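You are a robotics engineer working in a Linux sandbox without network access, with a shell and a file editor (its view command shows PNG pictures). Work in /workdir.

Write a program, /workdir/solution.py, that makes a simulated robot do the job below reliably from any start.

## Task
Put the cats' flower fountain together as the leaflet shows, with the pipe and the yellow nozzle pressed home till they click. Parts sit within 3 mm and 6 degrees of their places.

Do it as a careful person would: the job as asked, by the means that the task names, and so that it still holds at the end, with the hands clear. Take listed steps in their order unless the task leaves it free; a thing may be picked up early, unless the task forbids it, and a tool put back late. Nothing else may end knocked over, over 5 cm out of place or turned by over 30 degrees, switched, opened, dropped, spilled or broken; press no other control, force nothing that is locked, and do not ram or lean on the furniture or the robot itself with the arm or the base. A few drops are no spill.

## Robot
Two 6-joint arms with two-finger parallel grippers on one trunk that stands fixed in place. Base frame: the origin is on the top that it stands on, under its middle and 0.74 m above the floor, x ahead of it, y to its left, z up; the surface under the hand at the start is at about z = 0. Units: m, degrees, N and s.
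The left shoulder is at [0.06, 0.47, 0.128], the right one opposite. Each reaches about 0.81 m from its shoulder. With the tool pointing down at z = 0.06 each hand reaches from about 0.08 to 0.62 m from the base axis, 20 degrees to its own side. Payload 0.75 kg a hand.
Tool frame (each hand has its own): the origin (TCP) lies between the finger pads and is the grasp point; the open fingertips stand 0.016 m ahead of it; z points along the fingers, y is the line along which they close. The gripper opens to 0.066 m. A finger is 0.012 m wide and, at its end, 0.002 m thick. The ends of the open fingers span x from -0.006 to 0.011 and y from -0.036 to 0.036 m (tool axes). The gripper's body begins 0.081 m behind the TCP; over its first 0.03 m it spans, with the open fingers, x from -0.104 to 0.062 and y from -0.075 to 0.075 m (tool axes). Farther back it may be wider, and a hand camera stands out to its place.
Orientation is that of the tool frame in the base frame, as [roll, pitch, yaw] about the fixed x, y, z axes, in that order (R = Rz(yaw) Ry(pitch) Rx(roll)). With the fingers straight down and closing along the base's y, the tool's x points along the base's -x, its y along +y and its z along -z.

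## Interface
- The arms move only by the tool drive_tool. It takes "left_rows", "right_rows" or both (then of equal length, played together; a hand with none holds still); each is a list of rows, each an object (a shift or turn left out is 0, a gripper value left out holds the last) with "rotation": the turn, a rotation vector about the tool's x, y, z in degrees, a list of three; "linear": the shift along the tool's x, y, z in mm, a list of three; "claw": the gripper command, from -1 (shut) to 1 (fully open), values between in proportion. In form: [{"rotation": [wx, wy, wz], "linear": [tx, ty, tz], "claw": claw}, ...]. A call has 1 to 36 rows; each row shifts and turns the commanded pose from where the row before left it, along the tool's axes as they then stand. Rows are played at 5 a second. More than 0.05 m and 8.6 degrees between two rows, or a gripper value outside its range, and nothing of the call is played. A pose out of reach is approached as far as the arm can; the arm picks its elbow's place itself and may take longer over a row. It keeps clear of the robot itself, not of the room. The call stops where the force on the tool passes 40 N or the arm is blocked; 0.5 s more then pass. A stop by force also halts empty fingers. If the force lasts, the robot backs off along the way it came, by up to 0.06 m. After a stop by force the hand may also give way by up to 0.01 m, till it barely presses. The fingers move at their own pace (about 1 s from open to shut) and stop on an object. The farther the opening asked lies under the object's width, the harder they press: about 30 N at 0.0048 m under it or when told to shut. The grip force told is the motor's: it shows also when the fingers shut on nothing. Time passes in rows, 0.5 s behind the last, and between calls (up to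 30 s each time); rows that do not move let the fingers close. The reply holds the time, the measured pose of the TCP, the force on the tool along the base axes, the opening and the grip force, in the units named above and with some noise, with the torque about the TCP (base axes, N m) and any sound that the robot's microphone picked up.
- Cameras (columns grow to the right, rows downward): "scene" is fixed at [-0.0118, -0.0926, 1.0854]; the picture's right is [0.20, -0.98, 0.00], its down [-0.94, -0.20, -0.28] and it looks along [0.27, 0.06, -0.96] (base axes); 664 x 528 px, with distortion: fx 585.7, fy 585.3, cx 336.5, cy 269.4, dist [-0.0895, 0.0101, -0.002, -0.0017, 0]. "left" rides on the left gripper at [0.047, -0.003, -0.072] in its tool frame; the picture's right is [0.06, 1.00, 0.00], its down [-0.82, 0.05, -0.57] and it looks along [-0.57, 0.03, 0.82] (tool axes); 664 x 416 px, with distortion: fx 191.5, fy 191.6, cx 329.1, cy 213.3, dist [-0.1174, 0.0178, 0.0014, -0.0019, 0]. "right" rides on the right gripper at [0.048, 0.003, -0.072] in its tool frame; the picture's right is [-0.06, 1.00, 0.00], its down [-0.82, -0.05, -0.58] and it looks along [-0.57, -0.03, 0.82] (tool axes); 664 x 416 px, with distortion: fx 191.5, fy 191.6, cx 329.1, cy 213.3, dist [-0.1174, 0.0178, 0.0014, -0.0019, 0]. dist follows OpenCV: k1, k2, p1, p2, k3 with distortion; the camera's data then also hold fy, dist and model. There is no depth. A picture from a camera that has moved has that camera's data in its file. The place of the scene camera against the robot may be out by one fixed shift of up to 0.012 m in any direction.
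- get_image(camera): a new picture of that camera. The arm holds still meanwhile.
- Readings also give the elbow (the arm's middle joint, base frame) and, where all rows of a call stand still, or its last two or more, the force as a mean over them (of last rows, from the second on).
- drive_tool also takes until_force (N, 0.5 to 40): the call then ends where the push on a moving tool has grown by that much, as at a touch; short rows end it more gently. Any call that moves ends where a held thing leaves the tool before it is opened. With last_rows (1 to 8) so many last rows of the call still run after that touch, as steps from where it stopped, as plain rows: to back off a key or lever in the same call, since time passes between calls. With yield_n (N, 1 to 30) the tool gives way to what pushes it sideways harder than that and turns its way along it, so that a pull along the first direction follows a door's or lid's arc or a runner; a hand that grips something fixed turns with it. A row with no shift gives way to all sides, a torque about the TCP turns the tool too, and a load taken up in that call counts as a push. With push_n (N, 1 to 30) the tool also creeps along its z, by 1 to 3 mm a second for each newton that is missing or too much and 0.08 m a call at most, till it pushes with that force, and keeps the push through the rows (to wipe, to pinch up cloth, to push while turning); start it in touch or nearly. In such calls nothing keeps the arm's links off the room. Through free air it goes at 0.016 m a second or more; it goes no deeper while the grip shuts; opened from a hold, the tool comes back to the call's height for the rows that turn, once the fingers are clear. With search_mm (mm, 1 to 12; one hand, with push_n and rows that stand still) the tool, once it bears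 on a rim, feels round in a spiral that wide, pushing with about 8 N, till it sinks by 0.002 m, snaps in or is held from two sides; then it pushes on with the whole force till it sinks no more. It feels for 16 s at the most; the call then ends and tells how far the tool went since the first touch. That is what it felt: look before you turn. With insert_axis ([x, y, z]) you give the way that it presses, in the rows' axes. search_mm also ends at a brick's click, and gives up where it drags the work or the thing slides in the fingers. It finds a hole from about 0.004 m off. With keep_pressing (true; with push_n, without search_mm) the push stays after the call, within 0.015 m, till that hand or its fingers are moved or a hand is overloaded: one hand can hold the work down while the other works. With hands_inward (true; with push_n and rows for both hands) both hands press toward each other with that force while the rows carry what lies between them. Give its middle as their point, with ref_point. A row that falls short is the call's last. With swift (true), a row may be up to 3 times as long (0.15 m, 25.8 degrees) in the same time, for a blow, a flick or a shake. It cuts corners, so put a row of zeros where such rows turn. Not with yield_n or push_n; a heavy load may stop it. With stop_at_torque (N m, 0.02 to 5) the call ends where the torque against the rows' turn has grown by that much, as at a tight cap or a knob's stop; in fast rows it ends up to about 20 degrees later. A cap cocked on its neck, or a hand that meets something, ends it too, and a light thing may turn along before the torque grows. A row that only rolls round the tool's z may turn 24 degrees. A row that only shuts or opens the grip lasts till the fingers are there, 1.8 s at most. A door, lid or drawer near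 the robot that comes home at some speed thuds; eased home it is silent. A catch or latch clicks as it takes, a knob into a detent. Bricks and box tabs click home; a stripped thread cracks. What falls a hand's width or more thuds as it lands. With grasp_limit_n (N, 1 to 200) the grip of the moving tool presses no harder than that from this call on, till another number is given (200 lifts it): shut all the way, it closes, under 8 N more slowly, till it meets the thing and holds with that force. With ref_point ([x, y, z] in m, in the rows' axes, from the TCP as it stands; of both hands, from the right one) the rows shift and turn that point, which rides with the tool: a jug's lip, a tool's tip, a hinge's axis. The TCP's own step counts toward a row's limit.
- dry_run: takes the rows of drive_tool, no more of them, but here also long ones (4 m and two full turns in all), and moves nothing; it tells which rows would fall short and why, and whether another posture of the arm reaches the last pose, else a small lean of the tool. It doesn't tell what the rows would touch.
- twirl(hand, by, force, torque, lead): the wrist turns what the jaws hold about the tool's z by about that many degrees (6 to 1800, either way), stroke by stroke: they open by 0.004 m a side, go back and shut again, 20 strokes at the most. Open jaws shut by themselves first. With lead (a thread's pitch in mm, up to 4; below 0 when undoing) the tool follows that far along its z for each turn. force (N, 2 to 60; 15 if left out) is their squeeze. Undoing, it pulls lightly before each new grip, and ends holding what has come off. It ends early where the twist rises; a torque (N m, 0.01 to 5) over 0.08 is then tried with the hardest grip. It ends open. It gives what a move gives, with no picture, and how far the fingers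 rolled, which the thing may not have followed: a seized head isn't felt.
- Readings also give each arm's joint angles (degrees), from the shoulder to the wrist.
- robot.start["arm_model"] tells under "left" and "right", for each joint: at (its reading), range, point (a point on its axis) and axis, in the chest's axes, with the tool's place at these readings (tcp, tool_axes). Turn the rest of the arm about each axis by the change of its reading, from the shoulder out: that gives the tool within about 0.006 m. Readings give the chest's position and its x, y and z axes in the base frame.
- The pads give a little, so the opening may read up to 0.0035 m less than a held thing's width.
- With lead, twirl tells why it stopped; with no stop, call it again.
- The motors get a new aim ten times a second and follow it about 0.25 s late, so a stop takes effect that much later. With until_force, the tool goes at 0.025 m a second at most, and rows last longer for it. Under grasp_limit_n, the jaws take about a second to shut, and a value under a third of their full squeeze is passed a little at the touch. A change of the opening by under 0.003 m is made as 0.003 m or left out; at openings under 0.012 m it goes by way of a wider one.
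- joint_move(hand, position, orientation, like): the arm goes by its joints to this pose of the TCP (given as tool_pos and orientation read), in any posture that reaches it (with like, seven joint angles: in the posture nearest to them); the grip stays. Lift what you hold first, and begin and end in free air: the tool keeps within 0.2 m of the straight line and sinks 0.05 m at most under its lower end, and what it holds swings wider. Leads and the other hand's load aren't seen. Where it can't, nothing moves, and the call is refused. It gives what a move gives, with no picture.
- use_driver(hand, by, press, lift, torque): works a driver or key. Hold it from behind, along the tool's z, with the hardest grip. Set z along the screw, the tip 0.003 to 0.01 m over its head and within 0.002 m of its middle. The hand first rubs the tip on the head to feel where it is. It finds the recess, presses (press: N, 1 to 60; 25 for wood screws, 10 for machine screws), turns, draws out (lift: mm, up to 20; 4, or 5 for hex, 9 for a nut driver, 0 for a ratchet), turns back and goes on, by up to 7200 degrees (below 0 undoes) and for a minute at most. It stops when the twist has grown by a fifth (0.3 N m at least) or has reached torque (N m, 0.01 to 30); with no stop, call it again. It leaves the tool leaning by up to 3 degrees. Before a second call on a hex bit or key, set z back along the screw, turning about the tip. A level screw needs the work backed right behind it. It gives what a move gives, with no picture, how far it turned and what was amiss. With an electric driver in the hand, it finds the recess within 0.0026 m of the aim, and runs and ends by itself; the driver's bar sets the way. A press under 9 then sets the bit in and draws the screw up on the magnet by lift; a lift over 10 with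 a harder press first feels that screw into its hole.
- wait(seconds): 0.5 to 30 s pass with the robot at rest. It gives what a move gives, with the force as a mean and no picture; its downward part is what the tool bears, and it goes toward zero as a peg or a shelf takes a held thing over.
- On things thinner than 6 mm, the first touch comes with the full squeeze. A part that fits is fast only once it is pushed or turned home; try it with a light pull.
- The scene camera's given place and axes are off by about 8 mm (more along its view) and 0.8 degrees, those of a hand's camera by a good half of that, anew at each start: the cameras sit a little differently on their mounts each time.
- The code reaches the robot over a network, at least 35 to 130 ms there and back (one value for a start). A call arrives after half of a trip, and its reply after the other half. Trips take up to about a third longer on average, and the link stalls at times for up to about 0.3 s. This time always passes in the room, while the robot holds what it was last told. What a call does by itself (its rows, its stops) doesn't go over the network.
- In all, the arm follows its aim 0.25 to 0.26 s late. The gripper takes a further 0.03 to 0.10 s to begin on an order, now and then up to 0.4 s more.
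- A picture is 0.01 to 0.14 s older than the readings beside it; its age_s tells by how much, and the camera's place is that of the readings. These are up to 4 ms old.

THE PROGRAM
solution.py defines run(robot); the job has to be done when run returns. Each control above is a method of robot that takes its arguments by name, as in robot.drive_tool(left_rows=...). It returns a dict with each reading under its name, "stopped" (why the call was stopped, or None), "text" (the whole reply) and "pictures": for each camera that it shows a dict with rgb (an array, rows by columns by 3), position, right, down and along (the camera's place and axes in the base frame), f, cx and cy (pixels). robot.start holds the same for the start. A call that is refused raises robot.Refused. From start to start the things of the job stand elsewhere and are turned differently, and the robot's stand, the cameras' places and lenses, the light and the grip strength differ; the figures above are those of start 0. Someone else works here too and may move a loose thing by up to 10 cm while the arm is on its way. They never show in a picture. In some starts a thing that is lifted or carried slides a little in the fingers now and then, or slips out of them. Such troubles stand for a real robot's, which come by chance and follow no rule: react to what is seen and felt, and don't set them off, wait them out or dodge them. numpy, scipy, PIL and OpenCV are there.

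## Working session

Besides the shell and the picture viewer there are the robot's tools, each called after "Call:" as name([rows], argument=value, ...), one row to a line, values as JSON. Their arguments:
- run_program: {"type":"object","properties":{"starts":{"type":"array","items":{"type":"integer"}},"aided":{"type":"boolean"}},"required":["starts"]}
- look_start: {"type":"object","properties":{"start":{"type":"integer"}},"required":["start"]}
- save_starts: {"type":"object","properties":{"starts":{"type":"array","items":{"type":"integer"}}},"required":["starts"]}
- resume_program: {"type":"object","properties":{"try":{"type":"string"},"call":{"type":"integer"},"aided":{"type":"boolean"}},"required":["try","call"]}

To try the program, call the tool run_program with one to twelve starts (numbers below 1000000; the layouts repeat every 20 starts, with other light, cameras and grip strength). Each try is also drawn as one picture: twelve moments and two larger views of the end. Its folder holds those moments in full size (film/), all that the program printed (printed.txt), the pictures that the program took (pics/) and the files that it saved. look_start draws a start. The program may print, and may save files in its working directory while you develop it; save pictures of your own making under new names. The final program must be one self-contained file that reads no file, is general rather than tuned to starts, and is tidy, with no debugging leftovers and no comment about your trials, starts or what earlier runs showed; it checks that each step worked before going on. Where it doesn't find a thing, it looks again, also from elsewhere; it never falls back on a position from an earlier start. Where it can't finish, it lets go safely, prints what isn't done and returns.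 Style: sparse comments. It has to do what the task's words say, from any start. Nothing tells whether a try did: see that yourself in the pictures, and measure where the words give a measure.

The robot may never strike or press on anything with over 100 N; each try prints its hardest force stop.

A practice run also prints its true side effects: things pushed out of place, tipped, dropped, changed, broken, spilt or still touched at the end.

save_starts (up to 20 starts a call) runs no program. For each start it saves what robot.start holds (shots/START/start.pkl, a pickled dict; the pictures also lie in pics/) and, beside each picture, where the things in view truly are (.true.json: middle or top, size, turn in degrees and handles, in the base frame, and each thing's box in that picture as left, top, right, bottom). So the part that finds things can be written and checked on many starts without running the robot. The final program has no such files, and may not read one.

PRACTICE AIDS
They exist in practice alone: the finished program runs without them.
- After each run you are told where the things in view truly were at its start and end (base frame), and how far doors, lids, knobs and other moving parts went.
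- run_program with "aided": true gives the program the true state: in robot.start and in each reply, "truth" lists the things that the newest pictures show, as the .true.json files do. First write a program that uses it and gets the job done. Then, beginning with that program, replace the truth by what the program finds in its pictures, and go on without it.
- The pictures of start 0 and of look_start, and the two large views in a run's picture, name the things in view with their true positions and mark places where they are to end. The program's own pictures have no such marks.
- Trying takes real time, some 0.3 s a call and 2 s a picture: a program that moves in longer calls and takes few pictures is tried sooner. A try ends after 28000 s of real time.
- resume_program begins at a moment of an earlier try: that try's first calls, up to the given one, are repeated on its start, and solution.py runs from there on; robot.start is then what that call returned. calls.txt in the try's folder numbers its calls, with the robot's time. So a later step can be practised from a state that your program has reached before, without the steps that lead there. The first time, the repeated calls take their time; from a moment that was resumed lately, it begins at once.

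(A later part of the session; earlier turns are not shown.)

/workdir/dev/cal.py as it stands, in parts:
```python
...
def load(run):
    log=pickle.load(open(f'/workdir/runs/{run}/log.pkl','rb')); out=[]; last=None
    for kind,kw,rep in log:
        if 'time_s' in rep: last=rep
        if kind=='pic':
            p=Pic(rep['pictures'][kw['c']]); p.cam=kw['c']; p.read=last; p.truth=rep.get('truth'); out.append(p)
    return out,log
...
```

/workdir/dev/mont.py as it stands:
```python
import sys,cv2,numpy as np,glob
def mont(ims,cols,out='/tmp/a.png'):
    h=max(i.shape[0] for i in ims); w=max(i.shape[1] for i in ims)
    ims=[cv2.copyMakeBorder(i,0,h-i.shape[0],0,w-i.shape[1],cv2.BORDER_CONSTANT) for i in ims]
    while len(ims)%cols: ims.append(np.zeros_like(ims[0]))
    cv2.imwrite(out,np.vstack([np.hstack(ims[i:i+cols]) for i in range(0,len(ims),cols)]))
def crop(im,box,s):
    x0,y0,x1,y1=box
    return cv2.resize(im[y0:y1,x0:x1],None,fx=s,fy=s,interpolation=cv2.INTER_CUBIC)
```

```bash
cd /workdir; cat src/p3_arm.py
```

```text
# ---------------------------------------------------------------- arms

class Joints(Frame):
    """The joints of an arm. Its errors are six offsets and the sag of the middle four."""

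    def __init__(self, belief, start, name):
        model, chest = start['arm_model'][name], np.array(start['chest position']) * 1000
        used = [0, 1, 3, 4, 5, 6]
        self.zero, self.limits = np.array(model['at'])[used] * DEG, np.array(model['range'])[used] * DEG
        self.points, self.axes = np.array(model['point'])[used] * 1000 + chest, np.array(model['axis'])[used]
        self.axes /= norm(self.axes, axis=1)[:, None]
        self.tool = pose(Rotation.from_matrix(np.transpose(model['tool_axes'])).as_matrix(),
                         np.array(model['tcp']) * 1000 + chest)
        self.shoulder, self.wrist = self.points[1], carry(inv(self.tool), self.points[4])
        self.upper, self.fore = self.points[2] - self.shoulder, self.points[4] - self.points[2]
        self.error = np.array([0, 0, 0, 0, 0, 0, -0.4, -1, 0, 0]) * DEG
        self.q = self.zero
        base = Frame(belief, None, ONE, spread(4, 4, 0.35, 0.35))
        super().__init__(belief, base, self.tool, np.array([1, 1, 2, 2.5, 2.5, 2.5, 0.6, 0.8, 0.5, 0.5]) * DEG)

    def forward(self, q):
        """The tool's pose, and the twist of each joint."""
        T, twists = ONE, np.zeros((6, 6))
        for k, (point, axis) in enumerate(zip(self.points, self.axes)):
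            twists[3:, k] = T[:3, :3] @ axis
            twists[:3, k] = skew(carry(T, point)) @ twists[3:, k]
            R = spin(axis * (q[k] - self.zero[k]))
            T = T @ pose(R, point - R @ point)
        return T @ self.tool, twists

    def inverse(self, T):
        """The joint angles with the elbow up and the wrist bent down, and how near to a limit they are."""
        axes, q = self.axes, np.zeros(6)
        target = carry(T, self.wrist) - self.shoulder
        a, b = norm(self.upper), norm(self.fore)
        bend = np.arccos(np.clip((target @ target - a * a - b * b) / (2 * a * b), -1, 0.9999))
        q[2] = bend - angle_about(axes[2], self.upper, self.fore)
        q[0] = angle_about(axes[0], skew(axes[1]) @ Z, target)
        R = spin(axes[0] * q[0])
        q[1] = angle_about(axes[1], self.upper + spin(axes[2] * q[2]) @ self.fore, R.T @ target)
        R = (R @ spin(axes[1] * (q[1] + q[2]))).T @ T[:3, :3] @ self.tool[:3, :3].T
        fore, last = self.fore / b, axes[5] * np.sign(axes[5] @ self.tool[:3, 2])
        q[4] = np.arccos(np.clip(fore @ R @ last, -1, 1)) - angle_about(axes[4], fore, last)
        q[3] = angle_about(axes[3], spin(axes[4] * q[4]) @ last, R @ last)
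        R = (spin(axes[3] * q[3]) @ spin(axes[4] * q[4])).T @ R
        q[5] = angle_about(axes[5], self.tool[:3, 0], R @ self.tool[:3, 0])
        q = wrap(q + self.zero, 2 * np.pi)
        room = np.minimum(q - self.limits[:, 0], self.limits[:, 1] - q).min()
        return q, min(room, bend - 12 * DEG, q[4] - 12 * DEG, 100 * DEG - abs(q[3])) / DEG

    def bent(self, q):
        T, twists = self.forward(q)
        lever = (twists[:3] + skew(T[:3, 3]).T @ twists[3:])[2] / 400
        spring = np.hstack([np.eye(6), np.diag(lever)[:, 1:5]])
        T, twists = self.forward(q + spring @ self.error)
        return T, twists @ spring

    def set(self, q):
        self.q = q
        self.T, self.twists = self.bent(q)

    def correct(self, change):
        self.error = self.error + change
        self.set(self.q)

    def locate(self):
        W, J = self.parent.locate()
        J[:, self.slot] += adjoint(W) @ self.twists
        return W @ self.T, J


def between(A, B, t):
    change = as_twist(inv(A) @ B)
    return pose(A[:3, :3] @ spin(change[3:] * t), A[:3, 3] + t * (B[:3, 3] - A[:3, 3]))


def row(A, B):
    change = as_twist(inv(A) @ B)
    return {'linear': change[:3].tolist(), 'rotation': (change[3:] / DEG).tolist()}


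class Arm:
    PLAY = np.array([0.3, 0.55, 0.5, 0.1, 0.1, 0.3]) * DEG
    STIFFNESS = np.array([250, 250, 300, 45, 45, 20]) * 1000.0
    DRIFT = spread(0.35, 0.35, 0.1, 0.1)

    def __init__(self, robot, belief, name, on_reply):
        self.robot, self.name, self.on_reply = robot, name, on_reply
        self.joints = Joints(belief, robot.start, name)
        self.tool = Frame(belief, self.joints, ONE, self.DRIFT)
        self.side = np.sign(self.joints.shoulder[1])
        self.read(robot.start)
        self.aim, self.slack, self.bias = self.joints.q, np.zeros(6), np.zeros(6)
        self.mount = inv(self.reading) @ Picture(robot.start['pictures'][name]).pose
        self.camera = Frame(belief, self.tool, self.mount, spread(3.5, 3.5, 0.4, 0.4))
        self.camera.name, self.camera.arm = name, self
        self.load = None

    def read(self, reply):
        get = lambda key: np.array(reply[f'{self.name}_{key}'])
        self.width, self.force = float(get('width')) * 1000, get('force')
        self.now_at(pose(Rotation.from_euler('xyz', get('orientation'), degrees=True).as_matrix(),
                         get('tool_pos') * 1000))

    def now_at(self, reading):
        """Takes a reading; what the arm's model leaves unexplained changes as it moves."""
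        before, self.reading = self.joints.T, reading
        self.joints.set(self.joints.inverse(reading)[0])
        moved = as_twist(inv(before) @ self.joints.T)
        keep = np.exp(-(norm(moved[:3]) + 100 * norm(moved[3:])) / 150)
        P, slot = self.tool.belief.P, self.tool.slot
        P[slot] *= keep
        P[:, slot] *= keep
        self.tool.T = as_pose(keep * as_twist(self.tool.T))
        self.tool.loosen(self.DRIFT * np.sqrt(1 - keep ** 2))

    def angles(self, goal):
        """The joint readings at which the tool truly has this pose, and their room to the limits."""
        goal = inv(self.joints.parent.world) @ goal @ inv(self.tool.T)
        reading = goal @ inv(self.joints.T) @ self.reading
        for _ in range(3):
            q, room = self.joints.inverse(reading)
            reading = goal @ inv(self.joints.bent(q)[0]) @ self.joints.forward(q)[0]
        return self.joints.inverse(reading)

    def balls(self, tool=None, q=None):
        """Centres and radii of balls that cover the hand and the arm."""
        tool, q = (self.tool.world, self.joints.q) if tool is None else (tool, q)
        joints = self.joints
        change = (q - joints.zero)[:, None] * joints.axes
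        elbow = joints.shoulder + spin(change[0]) @ spin(change[1]) @ joints.upper
        corners = [joints.shoulder, elbow, carry(tool, joints.wrist), carry(tool, -125 * Z)]
        links = np.vstack([np.linspace(a, b, 8) for a, b in zip(corners, corners[1:])])
        hand = hand_points(self.width)
        radii = np.interp(hand[:, 2], (-80, 16), (13, 2.5))
        return np.vstack([carry(tool, hand), links]), np.concatenate([radii, np.full(len(links), 45)])

    def drive(self, rows, **options):
        for first in range(0, len(rows), 36):
            reply = self.robot.drive_tool(**{self.name + '_rows': rows[first:first + 36]}, **options)
            self.on_reply(reply)
            if reply['stopped']:
                self.aim, self.slack = self.joints.q, np.zeros(6)
                break
        return reply

    def follow(self, path, touching=False, force=None):
        """Moves through joint angles, leading each joint by its friction's play."""
        here, slack, rows = self.joints.q, self.slack, []
        before = self.joints.forward(self.aim)[0]
        for q in path:
            moving = abs(q - here) > 0.04 * DEG
            slack = np.where(moving, np.sign(q - here) * self.PLAY, slack)
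            here = np.where(moving, q, here)
            self.aim = here + slack + self.bias
            if force is not None:
                T, twists = self.joints.forward(q)
                self.aim = self.aim + force @ (twists[:3] + skew(T[:3, 3]).T @ twists[3:]) / self.STIFFNESS
            after = self.joints.forward(self.aim)[0]
            change = as_twist(inv(before) @ after)
            count = int(max(norm(change[:3]) / 45, norm(change[3:]) / (8.3 * DEG))) + 1
            poses = [between(before, after, k / count) for k in range(count + 1)]
            rows += [row(a, b) for a, b in zip(poses, poses[1:])]
            before = after
        reply = self.drive(rows)
        if not reply['stopped']:
            self.slack = np.clip(slack + here - self.joints.q, -self.PLAY, self.PLAY)
            if not touching:
                self.learn()
        return reply

    def learn(self):
        self.bias = np.clip(self.aim - self.joints.q - self.slack, -2 * DEG, 2 * DEG)

    def slide(self, goal, pace=8, **options):
        """Moves the tool along a straight line, by about `pace` a row."""
        start = self.tool.world
        change = as_twist(inv(start) @ goal)
        count = int((norm(change[:3]) + 100 * norm(change[3:])) / pace) + 1
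        return self.follow([self.angles(between(start, goal, (k + 1) / count))[0] for k in range(count)], **options)

    def settle(self, goal, within=1.0, point=np.zeros(3), tries=5):
        for _ in range(tries):
            miss = carry(self.tool.world, point) - carry(goal, point)
            if norm(miss * (1, 1, 0.6)) < within and norm(as_twist(inv(goal) @ self.tool.world)[3:]) < within * DEG:
                break
            self.slide(goal)

    def route(self, start, goal):
        """Poses on the way: the wrist goes straight while the tool turns about the vertical."""
        joints = self.joints
        q0, q1 = joints.inverse(start)[0], joints.inverse(goal)[0]
        turns = (q1 - q0)[[0, 5]] @ np.sign(joints.axes[[0, 5], 2]) / DEG
        yaw = turns + wrap(yaw_of(goal @ inv(start)) - turns)
        wrists = carry(start, joints.wrist), carry(goal, joints.wrist)
        length = max(norm(wrists[1] - wrists[0]) / 32, norm(goal[:3, 3] - start[:3, 3]) / 32, abs(yaw) / 5.5,
                     norm(as_twist(inv(start) @ goal)[3:]) / (5.5 * DEG))
        poses = []
        for t in np.linspace(0, 1, int(length) + 4)[1:]:
            t = t - 0.4 * np.sin(2 * np.pi * t) / (2 * np.pi)
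            T = turn(Z, t * yaw) @ between(start, turn(Z, -yaw) @ goal, t)
            poses.append(pose(T[:3, :3], wrists[0] + t * (wrists[1] - wrists[0]) - T[:3, :3] @ joints.wrist))
        return poses

    def travel(self, goal):
        reply = self.follow([self.angles(T)[0] for T in self.route(self.tool.world, goal)])
        if reply['stopped']:
            raise Trouble(f'the {self.name} arm was stopped: {reply["stopped"]}')

    def grip(self, width, limit=200):
        rows = [{'claw': float(np.clip(width / 33 - 1, -1, 1))}, {}, {}]
        self.drive(rows, grasp_limit_n=limit)
```

```bash
cd /workdir; cat src/p4_eyes.py; cat src/p5_plan.py
```

```text
# ---------------------------------------------------------------- looking

WORK_ZONE = np.array([(110, -600), (520, 600)])
TRAY_FLOOR = 5


class Eyes:
    def __init__(self, robot, belief, arms, parts):
        self.robot, self.belief, self.arms, self.parts = robot, belief, arms, parts
        self.scene = Frame(belief, None, Picture(robot.start['pictures']['scene']).pose, spread(7, 10, 0.7, 0.7))
        self.scene.name, self.scene.arm = 'scene', None
        self.random = np.random.default_rng(0)

    def shoot(self, camera):
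        picture = Picture(self.robot.get_image(camera=camera.name)['pictures'][camera.name])
        picture.camera, picture.seen = camera, {}
        if camera.arm:
            camera.arm.now_at(picture.pose @ inv(camera.arm.mount))
            picture.bare = picture.clear.copy()
            picture.mask_fingers(inv(camera.T), camera.arm.width)
        return picture

    def viewer(self, picture, part):
        """A function from the part's pose before the camera to those of its edges that show."""
        camera = inv(picture.camera.world)
        others = [(other.shape, camera @ other.world) for other in self.parts if other.known and other is not part]
        balls = [arm.balls() for arm in self.arms if arm is not picture.camera.arm]
        centres, radii = carry(camera, np.vstack([b[0] for b in balls])), np.concatenate([b[1] for b in balls])

        def in_line(points, centres, radii):
            length = norm(points, axis=1, keepdims=True)
            along = points / length @ centres.T
            nearest = along.clip(0, length)
            return (centres ** 2).sum(1) - 2 * nearest * along + nearest ** 2 < radii ** 2

        def visible(T):
            edges = part.shape.edges
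            toward = inv(T)[:3, 3] - edges[:, :3]
            edges = edges[((toward * edges[:, 6:9]).sum(1) > 0) & ((toward * edges[:, 9:12]).sum(1) > 0)
                          & picture.shows(carry(T, edges[:, :3]))]
            points, middle = carry(T, edges[:, :3]), carry(T, part.shape.middle)[None]
            near = in_line(middle, centres, radii + part.shape.size)[0]
            hidden = in_line(points, centres[near], radii[near]).any(1)
            for shape, W in others + [(part.shape, T)]:
                if in_line(middle, carry(W, shape.middle)[None], shape.size + part.shape.size).any():
                    hidden |= shape.hides(carry(inv(W), points), inv(W)[:3, 3])
            return edges[~hidden]

        return visible

    def climb(self, picture, edges, poses, blur, shake):
        """The best of many poses, bettered in ever sharper pictures. `shake` moves one by about a pixel."""
        edges = edges[edges[:, 12] != KEYS.index('any')]
        edges = edges[self.random.permutation(len(edges))[:110]]
        while True:
            poses = poses[np.argsort(-picture.scores(edges, poses, blur))[:24]]
            if blur < 1:
                return poses
            twists = self.random.standard_normal((600, 6)) @ shake.T * blur * 0.6
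            poses, blur = np.concatenate([poses, np.repeat(poses, 25, 0) @ as_poses(twists)]), blur / 1.6

    @staticmethod
    def floor(picture, shape, T):
        """The part of a fit's error that no number of edge points averages out."""
        ray = carry(T, shape.middle)
        pixel = norm(ray) / picture.focal[0]
        along = T[:3, :3].T @ ray / shape.size * 0.12 * pixel
        covariance = np.diag(np.repeat([0.1 + 0.08 * pixel, 0.15 * pixel / shape.size + 0.05 * DEG], 3) ** 2)
        covariance[:3, :3] += np.outer(along, along)
        return covariance

    def fit(self, picture, part, doubt=np.zeros(6), turned=0):
        """Fits a part near where it is believed to be; None if too little of it would show."""
        expected, covariance = self.belief.expect(part, picture.camera)
        expected = expected @ turn(Z, turned)
        floor = self.floor(picture, part.shape, expected)
        covariance = covariance + floor + np.diag(doubt ** 2)
        visible = self.viewer(picture, part)
        edges = visible(expected)
        if len(edges) < 20:
            return None
        root = np.linalg.cholesky(covariance)
        poses = expected @ as_poses(self.random.standard_normal((1500, 6)) @ root.T * 1.2)
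        uv = picture.project(carry(expected, edges[:, :3]))
        extent = np.sqrt(uv.var(0).sum())
        if extent < 2.5:
            return None
        stray = np.sqrt(np.mean([(picture.project(carry(T, edges[:, :3])) - uv) ** 2 for T in poses[:20]]))
        start = expected
        if stray > 1:
            blur = 1.6 ** round(np.log(np.clip(min(stray / 2.5, extent / 4), 1, 7)) / np.log(1.6))
            start = self.climb(picture, edges, poses[:int(150 * stray)], blur, root / stray)[0]
        fit = Fit(picture, visible, start, expected, covariance)
        fit.floor, fit.doubt = floor, doubt
        fit.good = fit.count >= 20 and fit.quality > 0.55 and fit.surprise < 4.5
        return fit

    def accept(self, picture, part, fit):
        part.loosen(fit.doubt)
        self.belief.fuse(part, picture.camera, fit.pose, fit.information, fit.force, fit.floor)
        picture.seen[part] = fit

    def track(self, picture, part, doubt=np.zeros(6)):
        fit = self.fit(picture, part, doubt)
        if fit and fit.good:
            self.accept(picture, part, fit)
        return fit and fit.good

    def look(self, camera):
        """Takes a picture and updates the belief by all known parts in it, the largest first."""
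        picture = self.shoot(camera)
        for part in sorted(self.parts, key=lambda part: -part.shape.size):
            if part.known and part.shape.colour:
                self.track(picture, part)
        return picture

    def calibrate(self, arm):
        """Finds the hand camera's mount from the open fingers in its picture."""
        picture = self.shoot(arm.camera)
        picture.clear, edges = picture.bare, finger_edges(arm.width)
        expected, covariance = self.belief.expect(arm.tool, arm.camera)
        root = np.linalg.cholesky(covariance)
        poses = expected @ as_poses(self.random.standard_normal((3000, 6)) @ root.T * 1.2)
        start = self.climb(picture, edges, poses, 1.6 ** 3, root / 8)[0]
        floor = np.diag(spread(0.2, 0.3, 0.15, 0.15) ** 2)
        fit = Fit(picture, lambda T: edges, start, expected, covariance + floor)
        if fit.quality > 0.6:
            self.belief.fuse(arm.tool, arm.camera, fit.pose, fit.information, fit.force, floor)
        return fit

    def find(self, picture, part):
        """Looks for a part all over the picture, where its colour shows."""
        shape, camera = part.shape, picture.camera.world
        height, size = shape.anchor
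        pixel = (camera[2, 3] - height) / picture.focal[0]
        like = cv2.GaussianBlur(picture.likeness(KEYS.index(shape.colour)), (0, 0), max(1, 0.4 * size / pixel))
        v, u = np.nonzero((like * picture.clear)[::2, ::2] > 0.3)
        if len(u) < 2:
            return None
        rays = picture.rays(np.column_stack([u, v]) * 2.0) @ camera[:3, :3].T
        places = camera[:3, 3] + rays * (height + TRAY_FLOOR - camera[2, 3]) / rays[:, 2:].clip(None, -0.01)
        chance = like[2 * v, 2 * u] ** 3 * ((places[:, :2] > WORK_ZONE[0]) & (places[:, :2] < WORK_ZONE[1])).all(1)
        for other in self.parts:
            if other.known and other is not part and other.shape.colour:
                chance *= other.shape.distance(carry(inv(other.world), places * (1, 1, 0) + 8 * Z)) > 3
        if not chance.any():
            return None
        count = 8000
        twists = np.zeros((count, 6))
        twists[:, :2] = places[self.random.choice(len(u), count, p=chance / chance.sum()), :2]
        twists[:, :2] += self.random.normal(0, 0.25 * size, (count, 2))
        twists[:, 2] = TRAY_FLOOR * (part.name != 'basin')
        twists[:, 5] = self.random.uniform(0, shape.period * DEG, count)
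        edges = shape.edges[shape.edges[:, 8] + shape.edges[:, 11] >= 0]
        blur = 1.6 ** round(np.log(np.clip(shape.size / pixel / 8, 1.6, 7)) / np.log(1.6))
        shake = np.diag([1, 1, 0, 0, 0, bool(shape.period) / shape.size]) * pixel
        poses = camera @ self.climb(picture, edges, inv(camera) @ as_poses(twists), blur, shake)
        return self.choose(picture, part, poses)

    def choose(self, picture, part, poses):
        """Adopts the best fitting of several resting poses, if it fits well."""
        starts = []
        for T in poses:
            if len(starts) < 3 and all(norm(T[:3, 3] - S[:3, 3]) > 8 for S in starts):
                starts.append(T)
        if part.shape.period == 360:
            starts += [T @ turn(Z, 180) for T in starts]
        sigma = spread(8, 2 * (part.name != 'basin') + 0.2, 0.1, 6 * bool(part.shape.period) + 0.1)
        best = None
        for T in starts:
            part.reset(None, T, sigma)
            expected, covariance = self.belief.expect(part, picture.camera)
            floor = self.floor(picture, part.shape, expected)
            fit = Fit(picture, self.viewer(picture, part), expected, expected, covariance + floor)
            fit.floor, fit.doubt, fit.start = floor, np.zeros(6), T
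            fit.merit = fit.quality * fit.count / (fit.count + 15)
            if best is None or fit.merit > best.merit:
                best = fit
        part.known = best.merit > 0.5
        if part.known:
            part.reset(None, best.start, sigma)
            self.accept(picture, part, best)
        return best


# ---------------------------------------------------------------- planning

DOWN = turn(Y, 180)
PAD = np.array([2.5, 0, 8])
ROUND = range(0, 360, 15)

# Height of the grip on the part, its width by the hand's yaw, and the squeeze in N.
GRIPS = {
    'pump': (22, {0: 34, 90: 40, 180: 34, 270: 40}, 200),
    'sponge': (22, {0: 34, 180: 34}, 8),
    'pipe': (82, dict.fromkeys(ROUND, 12), 200),
    'holder': (21, dict.fromkeys(ROUND, 27), 200),
    'filter': (19.5, {90: 13, 270: 13, 0: 27, 180: 27}, 200),
    'cover': (22, dict.fromkeys(ROUND, 38), 200),
    'flower': (15, dict.fromkeys(range(0, 360, 60), 50), 200),
    'nozzle': (12, dict.fromkeys(ROUND, 21.6), 200),
}
FIXTURES = [disc(50, (0, 400)), *[disc(r, (0, h), at=(60, y)) for y in (470, -470) for r, h in ((100, 40), (65, 200))]]


class Grasp:
    def __init__(self, part, yaw, lean):
        height, widths, self.squeeze = GRIPS[part.name]
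        self.yaw, self.lean, self.width = yaw, lean, widths[yaw]
        self.opening = min(66, self.width + 14)
        self.T = shift(z=height) @ turn(Z, yaw) @ turn(Y, -lean) @ DOWN @ shift(*-PAD)


class Planner:
    def __init__(self, arms, parts):
        self.arms, self.parts = arms, parts

    def others(self, part):
        return [other for other in self.parts if other.known and other is not part]

    def clearance(self, points, part):
        gaps = [block.distance(points).min() for block in FIXTURES] + [points[:, 2].min() + 2]
        for other in self.others(part):
            local = carry(inv(other.world), points)
            near = local[norm(local - other.shape.middle, axis=1) < other.shape.size + 15]
            if len(near):
                gaps.append(other.shape.distance(near).min())
        return min(gaps)

    def ceiling(self, part):
        """The height above which a load passes over everything."""
        return max([carry(other.world, other.shape.hull)[:, 2].max() for other in self.others(part)] + [85]) + 18

    def above(self, part, place):
        return shift(z=max(25, self.ceiling(part) - carry(place, part.shape.hull)[:, 2].min())) @ place

    def cost(self, arm, part, grasp, place):
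        """How awkward it is to hold the part at this place and above it."""
        room = min(arm.angles(T @ grasp.T)[1] for T in (place, self.above(part, place)))
        if room < 3:
            return np.inf
        gap = self.clearance(carry(place @ grasp.T, hand_points(grasp.opening)), part)
        if gap < 1.5:
            return np.inf
        twist = abs(arm.angles(place @ grasp.T)[0][[3, 5]]) / DEG
        return max(0, 30 - room) ** 2 / 60 + max(0, 10 - gap) ** 2 / 10 + twist @ (0.02, 0.005) + abs(grasp.lean) / 25

    def grasps(self, part):
        grasps = [Grasp(part, yaw, lean) for yaw in GRIPS[part.name][1] for lean in (-10, 0, 10, 20, 30, 38, 45)]
        return [g for g in grasps if part.shape.distance(carry(g.T, hand_points(g.opening))).min() > 0.5]

    def plan(self, part, seat):
        """An arm, a grasp and where to take the part: to its seat, or to where the other arm gets it."""
        grasps, period = self.grasps(part), part.shape.period or 15
        picks, puts = ({(arm, g): self.cost(arm, part, g, place) for arm in self.arms for g in grasps}
                       for place in (part.world, seat))
        best = (np.inf, None, None, None)
        for (arm, g), cost in picks.items():
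            for h in grasps:
                if h.lean == g.lean and (h.yaw - g.yaw) % period == 0 and cost + puts[arm, h] < best[0]:
                    best = (cost + puts[arm, h], arm, g, seat @ turn(Z, h.yaw - g.yaw))
        first, second = min(picks, key=picks.get), min(puts, key=puts.get)
        detour = picks[first] + puts[second] + 8
        if detour < best[0] and part.name != 'pipe':
            for x, y, yaw in itertools.product(range(150, 300, 30), range(-200, 201, 40), range(0, 360, 30)):
                place = shift(x, y) @ turn(Z, yaw)
                if self.clearance(carry(place, part.shape.hull) + 3 * Z, part) < 4.9:
                    continue
                cost = detour + self.cost(first[0], part, first[1], place)
                if cost < best[0]:
                    cost += self.cost(second[0], part, second[1], place)
                if cost < best[0]:
                    best = (cost, *first, place)
        if best[1] is None:
            raise Trouble(f'no hand can take the {part.name} to its place')
        self.last = best[0]
        return best[1:]

    def apart(self, arm, tool, busy):
        """The gap between an arm with its tool at this pose and some balls."""
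        centres, radii = arm.balls(tool, arm.angles(tool)[0])
        return (cdist(centres, busy[0]) - radii[:, None] - busy[1]).min()

    def lookout(self, arm, target, busy):
        """A pose from which the idle hand sees the target without being in the way."""
        bearing = np.arctan2(*(target - arm.joints.shoulder)[1::-1]) / DEG
        best = (np.inf, None)
        for aside, pitch, distance in itertools.product(range(-45, 46, 15), (50, 60), (210, 240, 280, 330)):
            view = shift(*target) @ turn(Z, bearing + aside) @ turn(Y, -pitch) @ shift(z=distance)
            tool = view @ turn(Y, 14) @ DOWN @ shift(*-arm.mount[:3, 3])
            cost = distance / 20 + abs(aside) / 15 + abs(pitch - 55) / 10
            if (cost < best[0] and arm.angles(tool)[1] > 8 and self.apart(arm, tool, busy) > 30
                    and self.clearance(carry(tool, hand_points(66)), None) > 30):
                best = (cost, tool)
        return best[1]
```

```bash
cd /workdir; cat dev/lib.py; cat dev/t5.py; cat dev/t1.py; ls shots/0 shots/0/pics; ls start0/pics
```

```text
import glob,pickle,json,sys,time
for f in sorted(glob.glob('/workdir/src/p[1-9]*.py')): exec(compile(open(f).read(),f,'exec'))
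from mont import *
np.set_printoptions(precision=2,suppress=True,linewidth=220,floatmode='fixed',sign=' ')
NAMES={'fountain basin':'basin','fountain pump':'pump','intake sponge':'sponge','filter holder':'holder','carbon filter':'filter','fountain cover':'cover','fountain flower':'flower','riser pipe':'pipe','yellow nozzle':'nozzle','flower fountain tray':'tray'}
def truth_list(things): return [(NAMES[t['name']],shift(t['centre'][0]*1000,t['centre'][1]*1000,t['foot_top_z'][0]*1000)@turn(Z,t['yaw'])) for t in things if t['name'] in NAMES]
def truth_of(i):
    tr={}
    for c in ('scene','left','right'):
        for t in json.load(open(f'/workdir/shots/{i}/pics/000_{c}.true.json'))['things']: tr[t['name'],tuple(t['centre'])]=t
    return truth_list(tr.values())
def miss(part,tl):
    c=[T for n,T in tl if n==part.name]
    if not c: return None
    W=part.world; T=min(c,key=lambda T:norm(T[:3,3]-W[:3,3]))
    return np.r_[W[:3,3]-T[:3,3],wrap(yaw_of(W)-yaw_of(T),part.shape.period) if part.shape.period else 0]
def overlay(pic,fits,scale=2,box=None):
    im=cv2.resize(pic.rgb[...,::-1].clip(0,255).astype(np.uint8),None,fx=scale,fy=scale,interpolation=cv2.INTER_CUBIC)
    for f in fits:
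        if f is None or not f.count: continue
        for u,m in zip(pic.project(carry(f.pose,f.edges[:,:3])),f.met): cv2.circle(im,tuple((((u+.5)*scale-.5)*16).astype(int)),14,(255,0,255) if m else (0,0,255),-1,cv2.LINE_AA,4)
    return im if box is None else im[box[1]*scale:box[3]*scale,box[0]*scale:box[2]*scale]
from lib import *
class Mock: pass
SE=dict(sponge=(47,0,3),pump=(8,0,3),pipe=(0,0,33),holder=(0,0,55),cover=(0,0,78),flower=(0,0,106),nozzle=(0,0,124))
for i in map(int,sys.argv[1:]):
    r=Mock(); r.start=pickle.load(open(f'../shots/{i}/start.pkl','rb')); tl=truth_of(i); t0=time.time()
    b=Belief(); arms=[Arm(r,b,n,None) for n in('left','right')]; parts=[Part(b,n) for n,T in tl]
    for p,(n,T) in zip(parts,tl): p.T=T; p.known=True
    pl=Planner(arms,parts); B=[p for p in parts if p.name=='basin'][0].T; out=[]; sx=56.5
    for n in 'pump sponge pipe holder filter cover flower nozzle'.split():
        for p in [p for p in parts if p.name==n]:
            seat=B@shift(*SE.get(n,(sx,0,59))); sx*=-1 if n=='filter' else 1; s=n[:3]+':'
            for k in range(2):
                try: a,g,T=pl.plan(p,seat)
                except Trouble: s+='FAIL'; p.T=seat; break
                s+='%s%d(%.0f)'%(a.name[0].upper(),g.lean,pl.last); p.T=T
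                if T[2,3]>1: break
                s+='@%d,%d>'%(T[0,3],T[1,3])
            out.append(s)
    print(i,*out,'%.0fs'%(time.time()-t0))
from lib import *
class Mock:
    def __init__(s,st): s.start=st
    def get_image(s,camera): return s.start
ims=[]
for i in map(int,sys.argv[1:]):
    r=Mock(pickle.load(open(f'../shots/{i}/start.pkl','rb'))); tl=truth_of(i); t0=time.time()
    b=Belief(); arms=[Arm(r,b,n,None) for n in('left','right')]
    parts=[Part(b,n) for n in 'basin cover holder filter filter flower pump sponge nozzle pipe'.split()]
    e=Eyes(r,b,arms,parts); out=[]
    for a in arms:
        q,_=a.joints.inverse(a.reading); f=e.calibrate(a); out.append('%s ik %.2f q %.2f %s'%(a.name,norm(as_twist(inv(a.reading)@a.joints.forward(q)[0])),f.quality,as_twist(inv(a.mount)@a.camera.T)[:3]))
    print(i,*out)
    for cam in (e.scene,arms[0].camera,arms[1].camera):
        p=e.look(cam); s=' %-5s'%cam.name+' '.join('%s:%.2f'%(k.name[:3],f.quality) for k,f in p.seen.items())+' |'
        for pt in parts:
            if not pt.known:
                f=e.find(p,pt); m=miss(pt,tl)
                if f is None: continue
                ok=m is not None and norm(m[:2])<25 and abs(m[3])<10
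                s+=' %s %.2f/%d%s'%(pt.name,f.merit,f.count,('' if ok else ' WRONG%s'%m) if pt.known else '-')
        print(s); ims.append(overlay(p,p.seen.values(),1))
    print('   t %.1f'%(time.time()-t0),'missing',[p.name for p in parts if not p.known])
mont(ims[:6],3)
shots/0:
pics
start.pkl

shots/0/pics:
000_left.json
000_left.png
000_left.true.json
000_right.json
000_right.png
000_right.true.json
000_scene.json
000_scene.png
000_scene.true.json
000_left.json
000_left.png
000_right.json
000_right.png
000_scene.json
000_scene.png
```

View /workdir/start0/pics/000_scene.png

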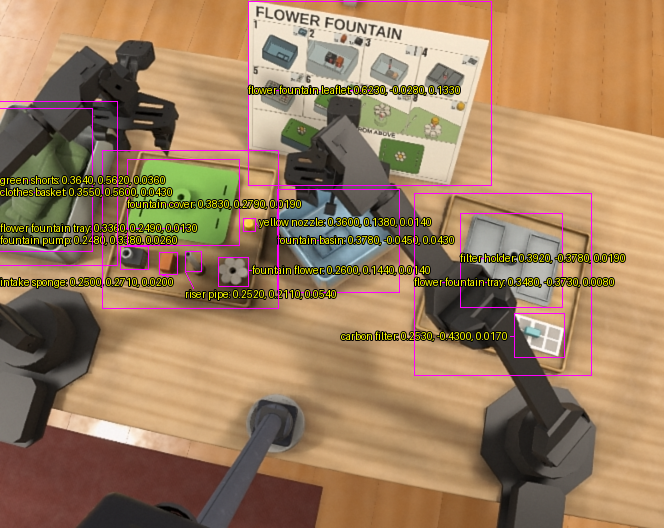

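```bash
cd /workdir; cat dev/mont.py; cat dev/t2.py; cat dev/base0.py; python3 -c "
import json
print(json.dumps(json.load(open('shots/6/pics/000_scene.true.json')))[:5000])"; ls runs; ls runs/007_start1
```

```text
import sys,cv2,numpy as np,glob
def mont(ims,cols,out='/tmp/a.png'):
    h=max(i.shape[0] for i in ims); w=max(i.shape[1] for i in ims)
    ims=[cv2.copyMakeBorder(i,0,h-i.shape[0],0,w-i.shape[1],cv2.BORDER_CONSTANT) for i in ims]
    while len(ims)%cols: ims.append(np.zeros_like(ims[0]))
    cv2.imwrite(out,np.vstack([np.hstack(ims[i:i+cols]) for i in range(0,len(ims),cols)]))
def crop(im,box,s):
    x0,y0,x1,y1=box
    return cv2.resize(im[y0:y1,x0:x1],None,fx=s,fy=s,interpolation=cv2.INTER_CUBIC)
# replay a logged run through the estimator, parts set from the truth
from lib import *
run=sys.argv[1]; show=[int(a) for a in sys.argv[2:]]
log=pickle.load(open(f'/workdir/runs/{run}/log.pkl','rb'))
class Mock:
    def get_image(s,camera): return s.rep
r=Mock(); r.start=r.rep=log[0][2]; tl=truth_of(int(run.split('start')[1])%20)
b=Belief(); arms=[Arm(r,b,n,None) for n in('left','right')]; parts=[Part(b,n) for n,T in tl]
for p,(n,T) in zip(parts,tl): p.reset(None,T,spread(.4,.3,.05,.3)); p.known=True
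e=Eyes(r,b,arms,parts)
for a in arms: e.calibrate(a)
ims=[];k=0;Q={};ST={}
fit0=e.fit
def fit(pic,part,*a,**kw):
    f=fit0(pic,part,*a,**kw); pic.all=getattr(pic,'all',[])+[(part,f)]; return f
e.fit=fit
for kind,kw,rep in log[1:]:
    if 'time_s' in rep:
        for a in arms: a.read(rep)
    if kind=='pic':
        r.rep=rep; t0=time.time(); p=e.look({'scene':e.scene,'left':arms[0].camera,'right':arms[1].camera}[kw['c']])
        A=[(pt,f) for pt,f in p.all if f and f.count]
        for pt,f in A: Q.setdefault(pt.name,[]).append((f.quality,f.surprise))
        for pt,f in A:
            if f.good: ST.setdefault(pt.name,[]).append(np.column_stack([f.edges,f.met,f.miss]))
        if k in show:
            print(k,kw['c'],'%.1fs'%(time.time()-t0),' '.join('%s:%.2f/%d/%.1f'%(pt.name[:3],f.quality,f.count,f.surprise) for pt,f in A))
            ims.append(overlay(p,[f for pt,f in A],2,(130,0,530,220) if kw['c']!='scene' else (80,110,640,400)))
        k+=1
for n,v in Q.items(): v=np.array(v); print('%-7s'%n,len(v),'q',np.percentile(v[:,0],[10,25,50,90]),'s',np.percentile(v[:,1],[50,90,100]))
for p in parts: print(p.name[:3],miss(p,tl),end='; ')
if ims: mont(ims,2)
print()
for n,sh in SHAPES.items():
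    if n not in ST: continue
    A=np.vstack(ST[n]); lab={}
    for bi,bl in enumerate(sh.blocks):
        ks=bl.kinds
        for k in ks:
            bl.kinds=k
            for r_ in bl.edges(sh.pitch): lab[r_[:13].round(2).tobytes()]='%d%s'%(bi,k)
        bl.kinds=ks
    L=np.array([lab[r_[:13].round(2).tobytes()] for r_ in A]); out=[]
    for l in sorted(set(L)):
        a=A[L==l]; m=a[:,14]>0
        out.append('%s %.2f %+.2f'%(l,m.mean(),np.median(a[m,15]) if m.any() else 0))
    print('%-7s'%n,' | '.join(out))
import numpy as np, pickle, cv2
from scipy.spatial.transform import Rotation as Rot
DOWN = np.diag([-1.0, 1.0, -1.0])
def Rz(a): return Rot.from_euler('z', a, degrees=True).as_matrix()
def Ry(a): return Rot.from_euler('y', a, degrees=True).as_matrix()
def Rx(a): return Rot.from_euler('x', a, degrees=True).as_matrix()
class X:
    def __init__(s, robot):
        s.r = robot; s.last = robot.start; s.log = [('start', {}, {k: v for k, v in robot.start.items() if k != 'text'})]; s.n = 0; s.cmd = {h: s.pose(h) for h in ('left', 'right')}
    def keep(s, kind, rep, **kw):
        if 'time_s' in rep: s.last = rep
        s.log.append((kind, kw, {k: v for k, v in rep.items() if k != 'text'}))
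        return rep
    def pose(s, h):
        return np.array(s.last[h + '_tool_pos'], float), Rot.from_euler('xyz', s.last[h + '_orientation'], degrees=True).as_matrix()
    def rows(s, p0, R0, p1, R1, step=0.03, turn=7.5):
        rv = Rot.from_matrix(R0.T @ R1).as_rotvec()
        n = int(max(1, np.ceil(np.linalg.norm(p1 - p0) / step), np.ceil(np.degrees(np.linalg.norm(rv)) / turn)))
        out = []
        for i in range(n):
            Ri = R0 @ Rot.from_rotvec(rv * i / n).as_matrix()
            out.append({'rotation': list(np.degrees(rv) / n), 'linear': list(Ri.T @ (p1 - p0) / n * 1000)})
        return out
    def go(s, h, p, R, **kw):
        p0, R0 = s.cmd[h]; p = np.array(p, float); s.cmd[h] = (p, R)
        rep = s.keep('go', s.r.drive_tool(**{h + '_rows': s.rows(p0, R0, p, R)}, **kw), h=h, p=p, R=R)
        p1, R1 = s.pose(h)
        if not getattr(s,'quiet',0) or rep['stopped'] or np.linalg.norm(p1-p)>.015: print('go', h, np.round(p, 4), 'err', np.round((p1 - p) * 1000, 1), np.round(Rot.from_matrix(R1 @ R.T).as_rotvec(degrees=True), 1), rep['stopped'], 'F', rep[h + '_force'], 't', rep['time_s'])
        return rep
    def pic(s, c):
        return s.keep('pic', s.r.get_image(camera=c), c=c)
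    def save(s):
        pickle.dump(s.log, open('log.pkl', 'wb'))
def T_(R,p):
    T=np.eye(4); T[:3,:3]=R; T[:3,3]=p; return T
class Kin:
    def __init__(s,start,h):
        m=start['arm_model'][h]; k=[0,1,3,4,5,6]; ch=np.array(start['chest position'])
        s.q0=np.radians(np.array(m['at'])[k]); s.pt=np.array(m['point'])[k]+ch; s.ax=np.array(m['axis'])[k]; s.ax/=np.linalg.norm(s.ax,axis=1)[:,None]
        u,_,vt=np.linalg.svd(np.array(m['tool_axes']).T); s.M=T_(u@vt,np.array(m['tcp'])+ch)
    def fk(s,q):
        T=np.eye(4); A=[];P=[]
        for i in range(6):
            A.append(T[:3,:3]@s.ax[i]);P.append(T[:3,:3]@s.pt[i]+T[:3,3])
            R=Rot.from_rotvec(s.ax[i]*(q[i]-s.q0[i])).as_matrix(); T=T@T_(R,s.pt[i]-R@s.pt[i])
        T=T@s.M; A=np.array(A);P=np.array(P)
        return T,np.vstack([np.cross(A,T[:3,3]-P).T,A.T])
    def ik(s,G,q):
        q=q.copy()
        for _ in range(20):
            T,J=s.fk(q); e=np.r_[G[:3,3]-T[:3,3],Rot.from_matrix(G[:3,:3]@T[:3,:3].T).as_rotvec()]; q+=np.linalg.solve(J,e)
        return q
def jr(rep,h): return np.radians(np.array(rep[h+'_joint angles'])[[0,1,3,4,5,6]])
{"time_s": 0.0, "things": [{"name": "fountain basin", "centre": [0.288, 0.061, 0.043], "size": [0.2, 0.16, 0.086], "yaw": -99.0, "tilt": 0, "foot_top_z": [0.0, 0.086], "box": [257, 227, 364, 319]}, {"name": "fountain pump", "centre": [0.265, 0.463, 0.026], "size": [0.04, 0.034, 0.041], "yaw": -91.0, "tilt": 0, "foot_top_z": [0.005, 0.046], "box": [101, 299, 128, 321]}, {"name": "intake sponge", "centre": [0.263, 0.396, 0.02], "size": [0.022, 0.034, 0.03], "yaw": -91.0, "tilt": 0, "foot_top_z": [0.005, 0.035], "box": [140, 297, 156, 319]}, {"name": "filter holder", "centre": [0.396, -0.271, 0.019], "size": [0.187, 0.147, 0.027], "yaw": -86.0, "tilt": 0, "foot_top_z":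 [0.005, 0.032], "box": [414, 180, 512, 254]}, {"name": "carbon filter", "centre": [0.258, -0.212, 0.017], "size": [0.056, 0.12, 0.024], "yaw": 4.0, "tilt": 0, "foot_top_z": [0.005, 0.029], "box": [416, 261, 480, 296]}, {"name": "carbon filter", "centre": [0.267, -0.348, 0.017], "size": [0.056, 0.12, 0.024], "yaw": 4.0, "tilt": 0, "foot_top_z": [0.005, 0.029], "box": [480, 249, 542, 285]}, {"name": "fountain cover", "centre": [0.396, 0.396, 0.019], "size": [0.2, 0.16, 0.028], "yaw": -91.0, "tilt": 0, "foot_top_z": [0.005, 0.033], "box": [101, 210, 197, 288]}, {"name": "fountain flower", "centre": [0.265, 0.269, 0.014], "size": [0.057, 0.052, 0.018], "yaw": -91.0, "tilt": 0, "foot_top_z": [0.005, 0.023], "box": [197, 287, 226, 314]}, {"name": "riser pipe", "centre": [0.262, 0.336, 0.054], "size": [0.012, 0.012, 0.098], "yaw": -91.0, "tilt": 0, "foot_top_z": [0.005, 0.103], "box": [163, 289, 181, 308]}, {"name": "yellow nozzle", "centre": [0.365, 0.257, 0.014], "size": [0.022, 0.022, 0.018], "yaw": -91.0, "tilt": 0, "foot_top_z": [0.005, 0.023], "box": [210, 249, 222, 261]}, {"name": "flower fountain tray", "centre": [0.351, -0.274, 0.008], "size": [0.29, 0.29, 0.016], "yaw": -86.0, "tilt": 0, "foot_top_z": [0.0, 0.016], "box": [387, 164, 553, 311]}, {"name": "flower fountain tray", "centre": [0.347, 0.369, 0.013], "size": [0.29, 0.29, 0.025], "yaw": -91.0, "tilt": 0, "foot_top_z": [0.0, 0.025], "box": [89, 200, 236, 344]}]}
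002_start0
003_start0
004_start0
005_start0
006_start0
007_start1
007_start10
calls.txt
film
film.png
log.pkl
pics
printed.txt
solution.py
```

```bash
cd /workdir/dev; python3 -c "
from mont import *
mont([cv2.imread(f'../shots/{i}/pics/000_scene.png')[110:400,40:640] for i in (1,3,6,7,10,12,15,18)],2)"; cat ../runs/007_start1/calls.txt | head -8; python3 -c "
import pickle
l=pickle.load(open('../runs/007_start1/log.pkl','rb'))
print([k for k in l[0][2]]); print([ (k,v) for k,v in l[1][2].items() if k not in('pictures','truth')])"
```

```text
1 1.6 s drive_tool
2 4.6 s drive_tool
3 4.7 s get_image
4 6.3 s drive_tool
5 6.4 s get_image
6 8.4 s drive_tool
7 8.5 s get_image
8 10.4 s drive_tool
['stopped', 'time_s', 'left_tool_pos', 'left_orientation', 'left_force', 'left_wrist_torque', 'left_width', 'left_grasp_force', 'left_joint angles', 'left_elbow', 'right_tool_pos', 'right_orientation', 'right_force', 'right_wrist_torque', 'right_width', 'right_grasp_force', 'right_joint angles', 'right_elbow', 'chest position', 'chest axes', 'truth', 'pictures', 'arm_model']
[('stopped', None), ('time_s', 1.6), ('left_tool_pos', [0.3015, 0.3986, 0.22]), ('left_orientation', [179.9, -0.3, -179.8]), ('left_force', [6.7, -2.7, 4.0]), ('left_wrist_torque', [0.09, 0.09, 0.1]), ('left_width', 0.0661), ('left_grasp_force', 0.0), ('left_joint angles', [16.4, -20.0, 0.0, 112.0, 0.0, 88.3, 16.6]), ('left_elbow', [0.0152, 0.483, 0.43]), ('right_tool_pos', [0.3444, -0.07, 0.2316]), ('right_orientation', [-178.8, -0.8, -179.5]), ('right_force', [-5.2, -8.0, -4.3]), ('right_wrist_torque', [0.14, -0.01, 0.04]), ('right_width', 0.0661), ('right_grasp_force', 0.0), ('right_joint angles', [54.6, 31.2, 0.0, 43.9, 0.0, 106.5, 54.0]), ('right_elbow', [0.18, -0.302, 0.354]), ("left joints allow a turn about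 the tool's z of", [190.0, -160.0]), ('chest position', [0.0, -0.0001, 0.1279]), ('chest axes', [[1.0, 0.0, 0.0], [0.0, 1.0, 0.0], [0.0, 0.0, 1.0]])]
```

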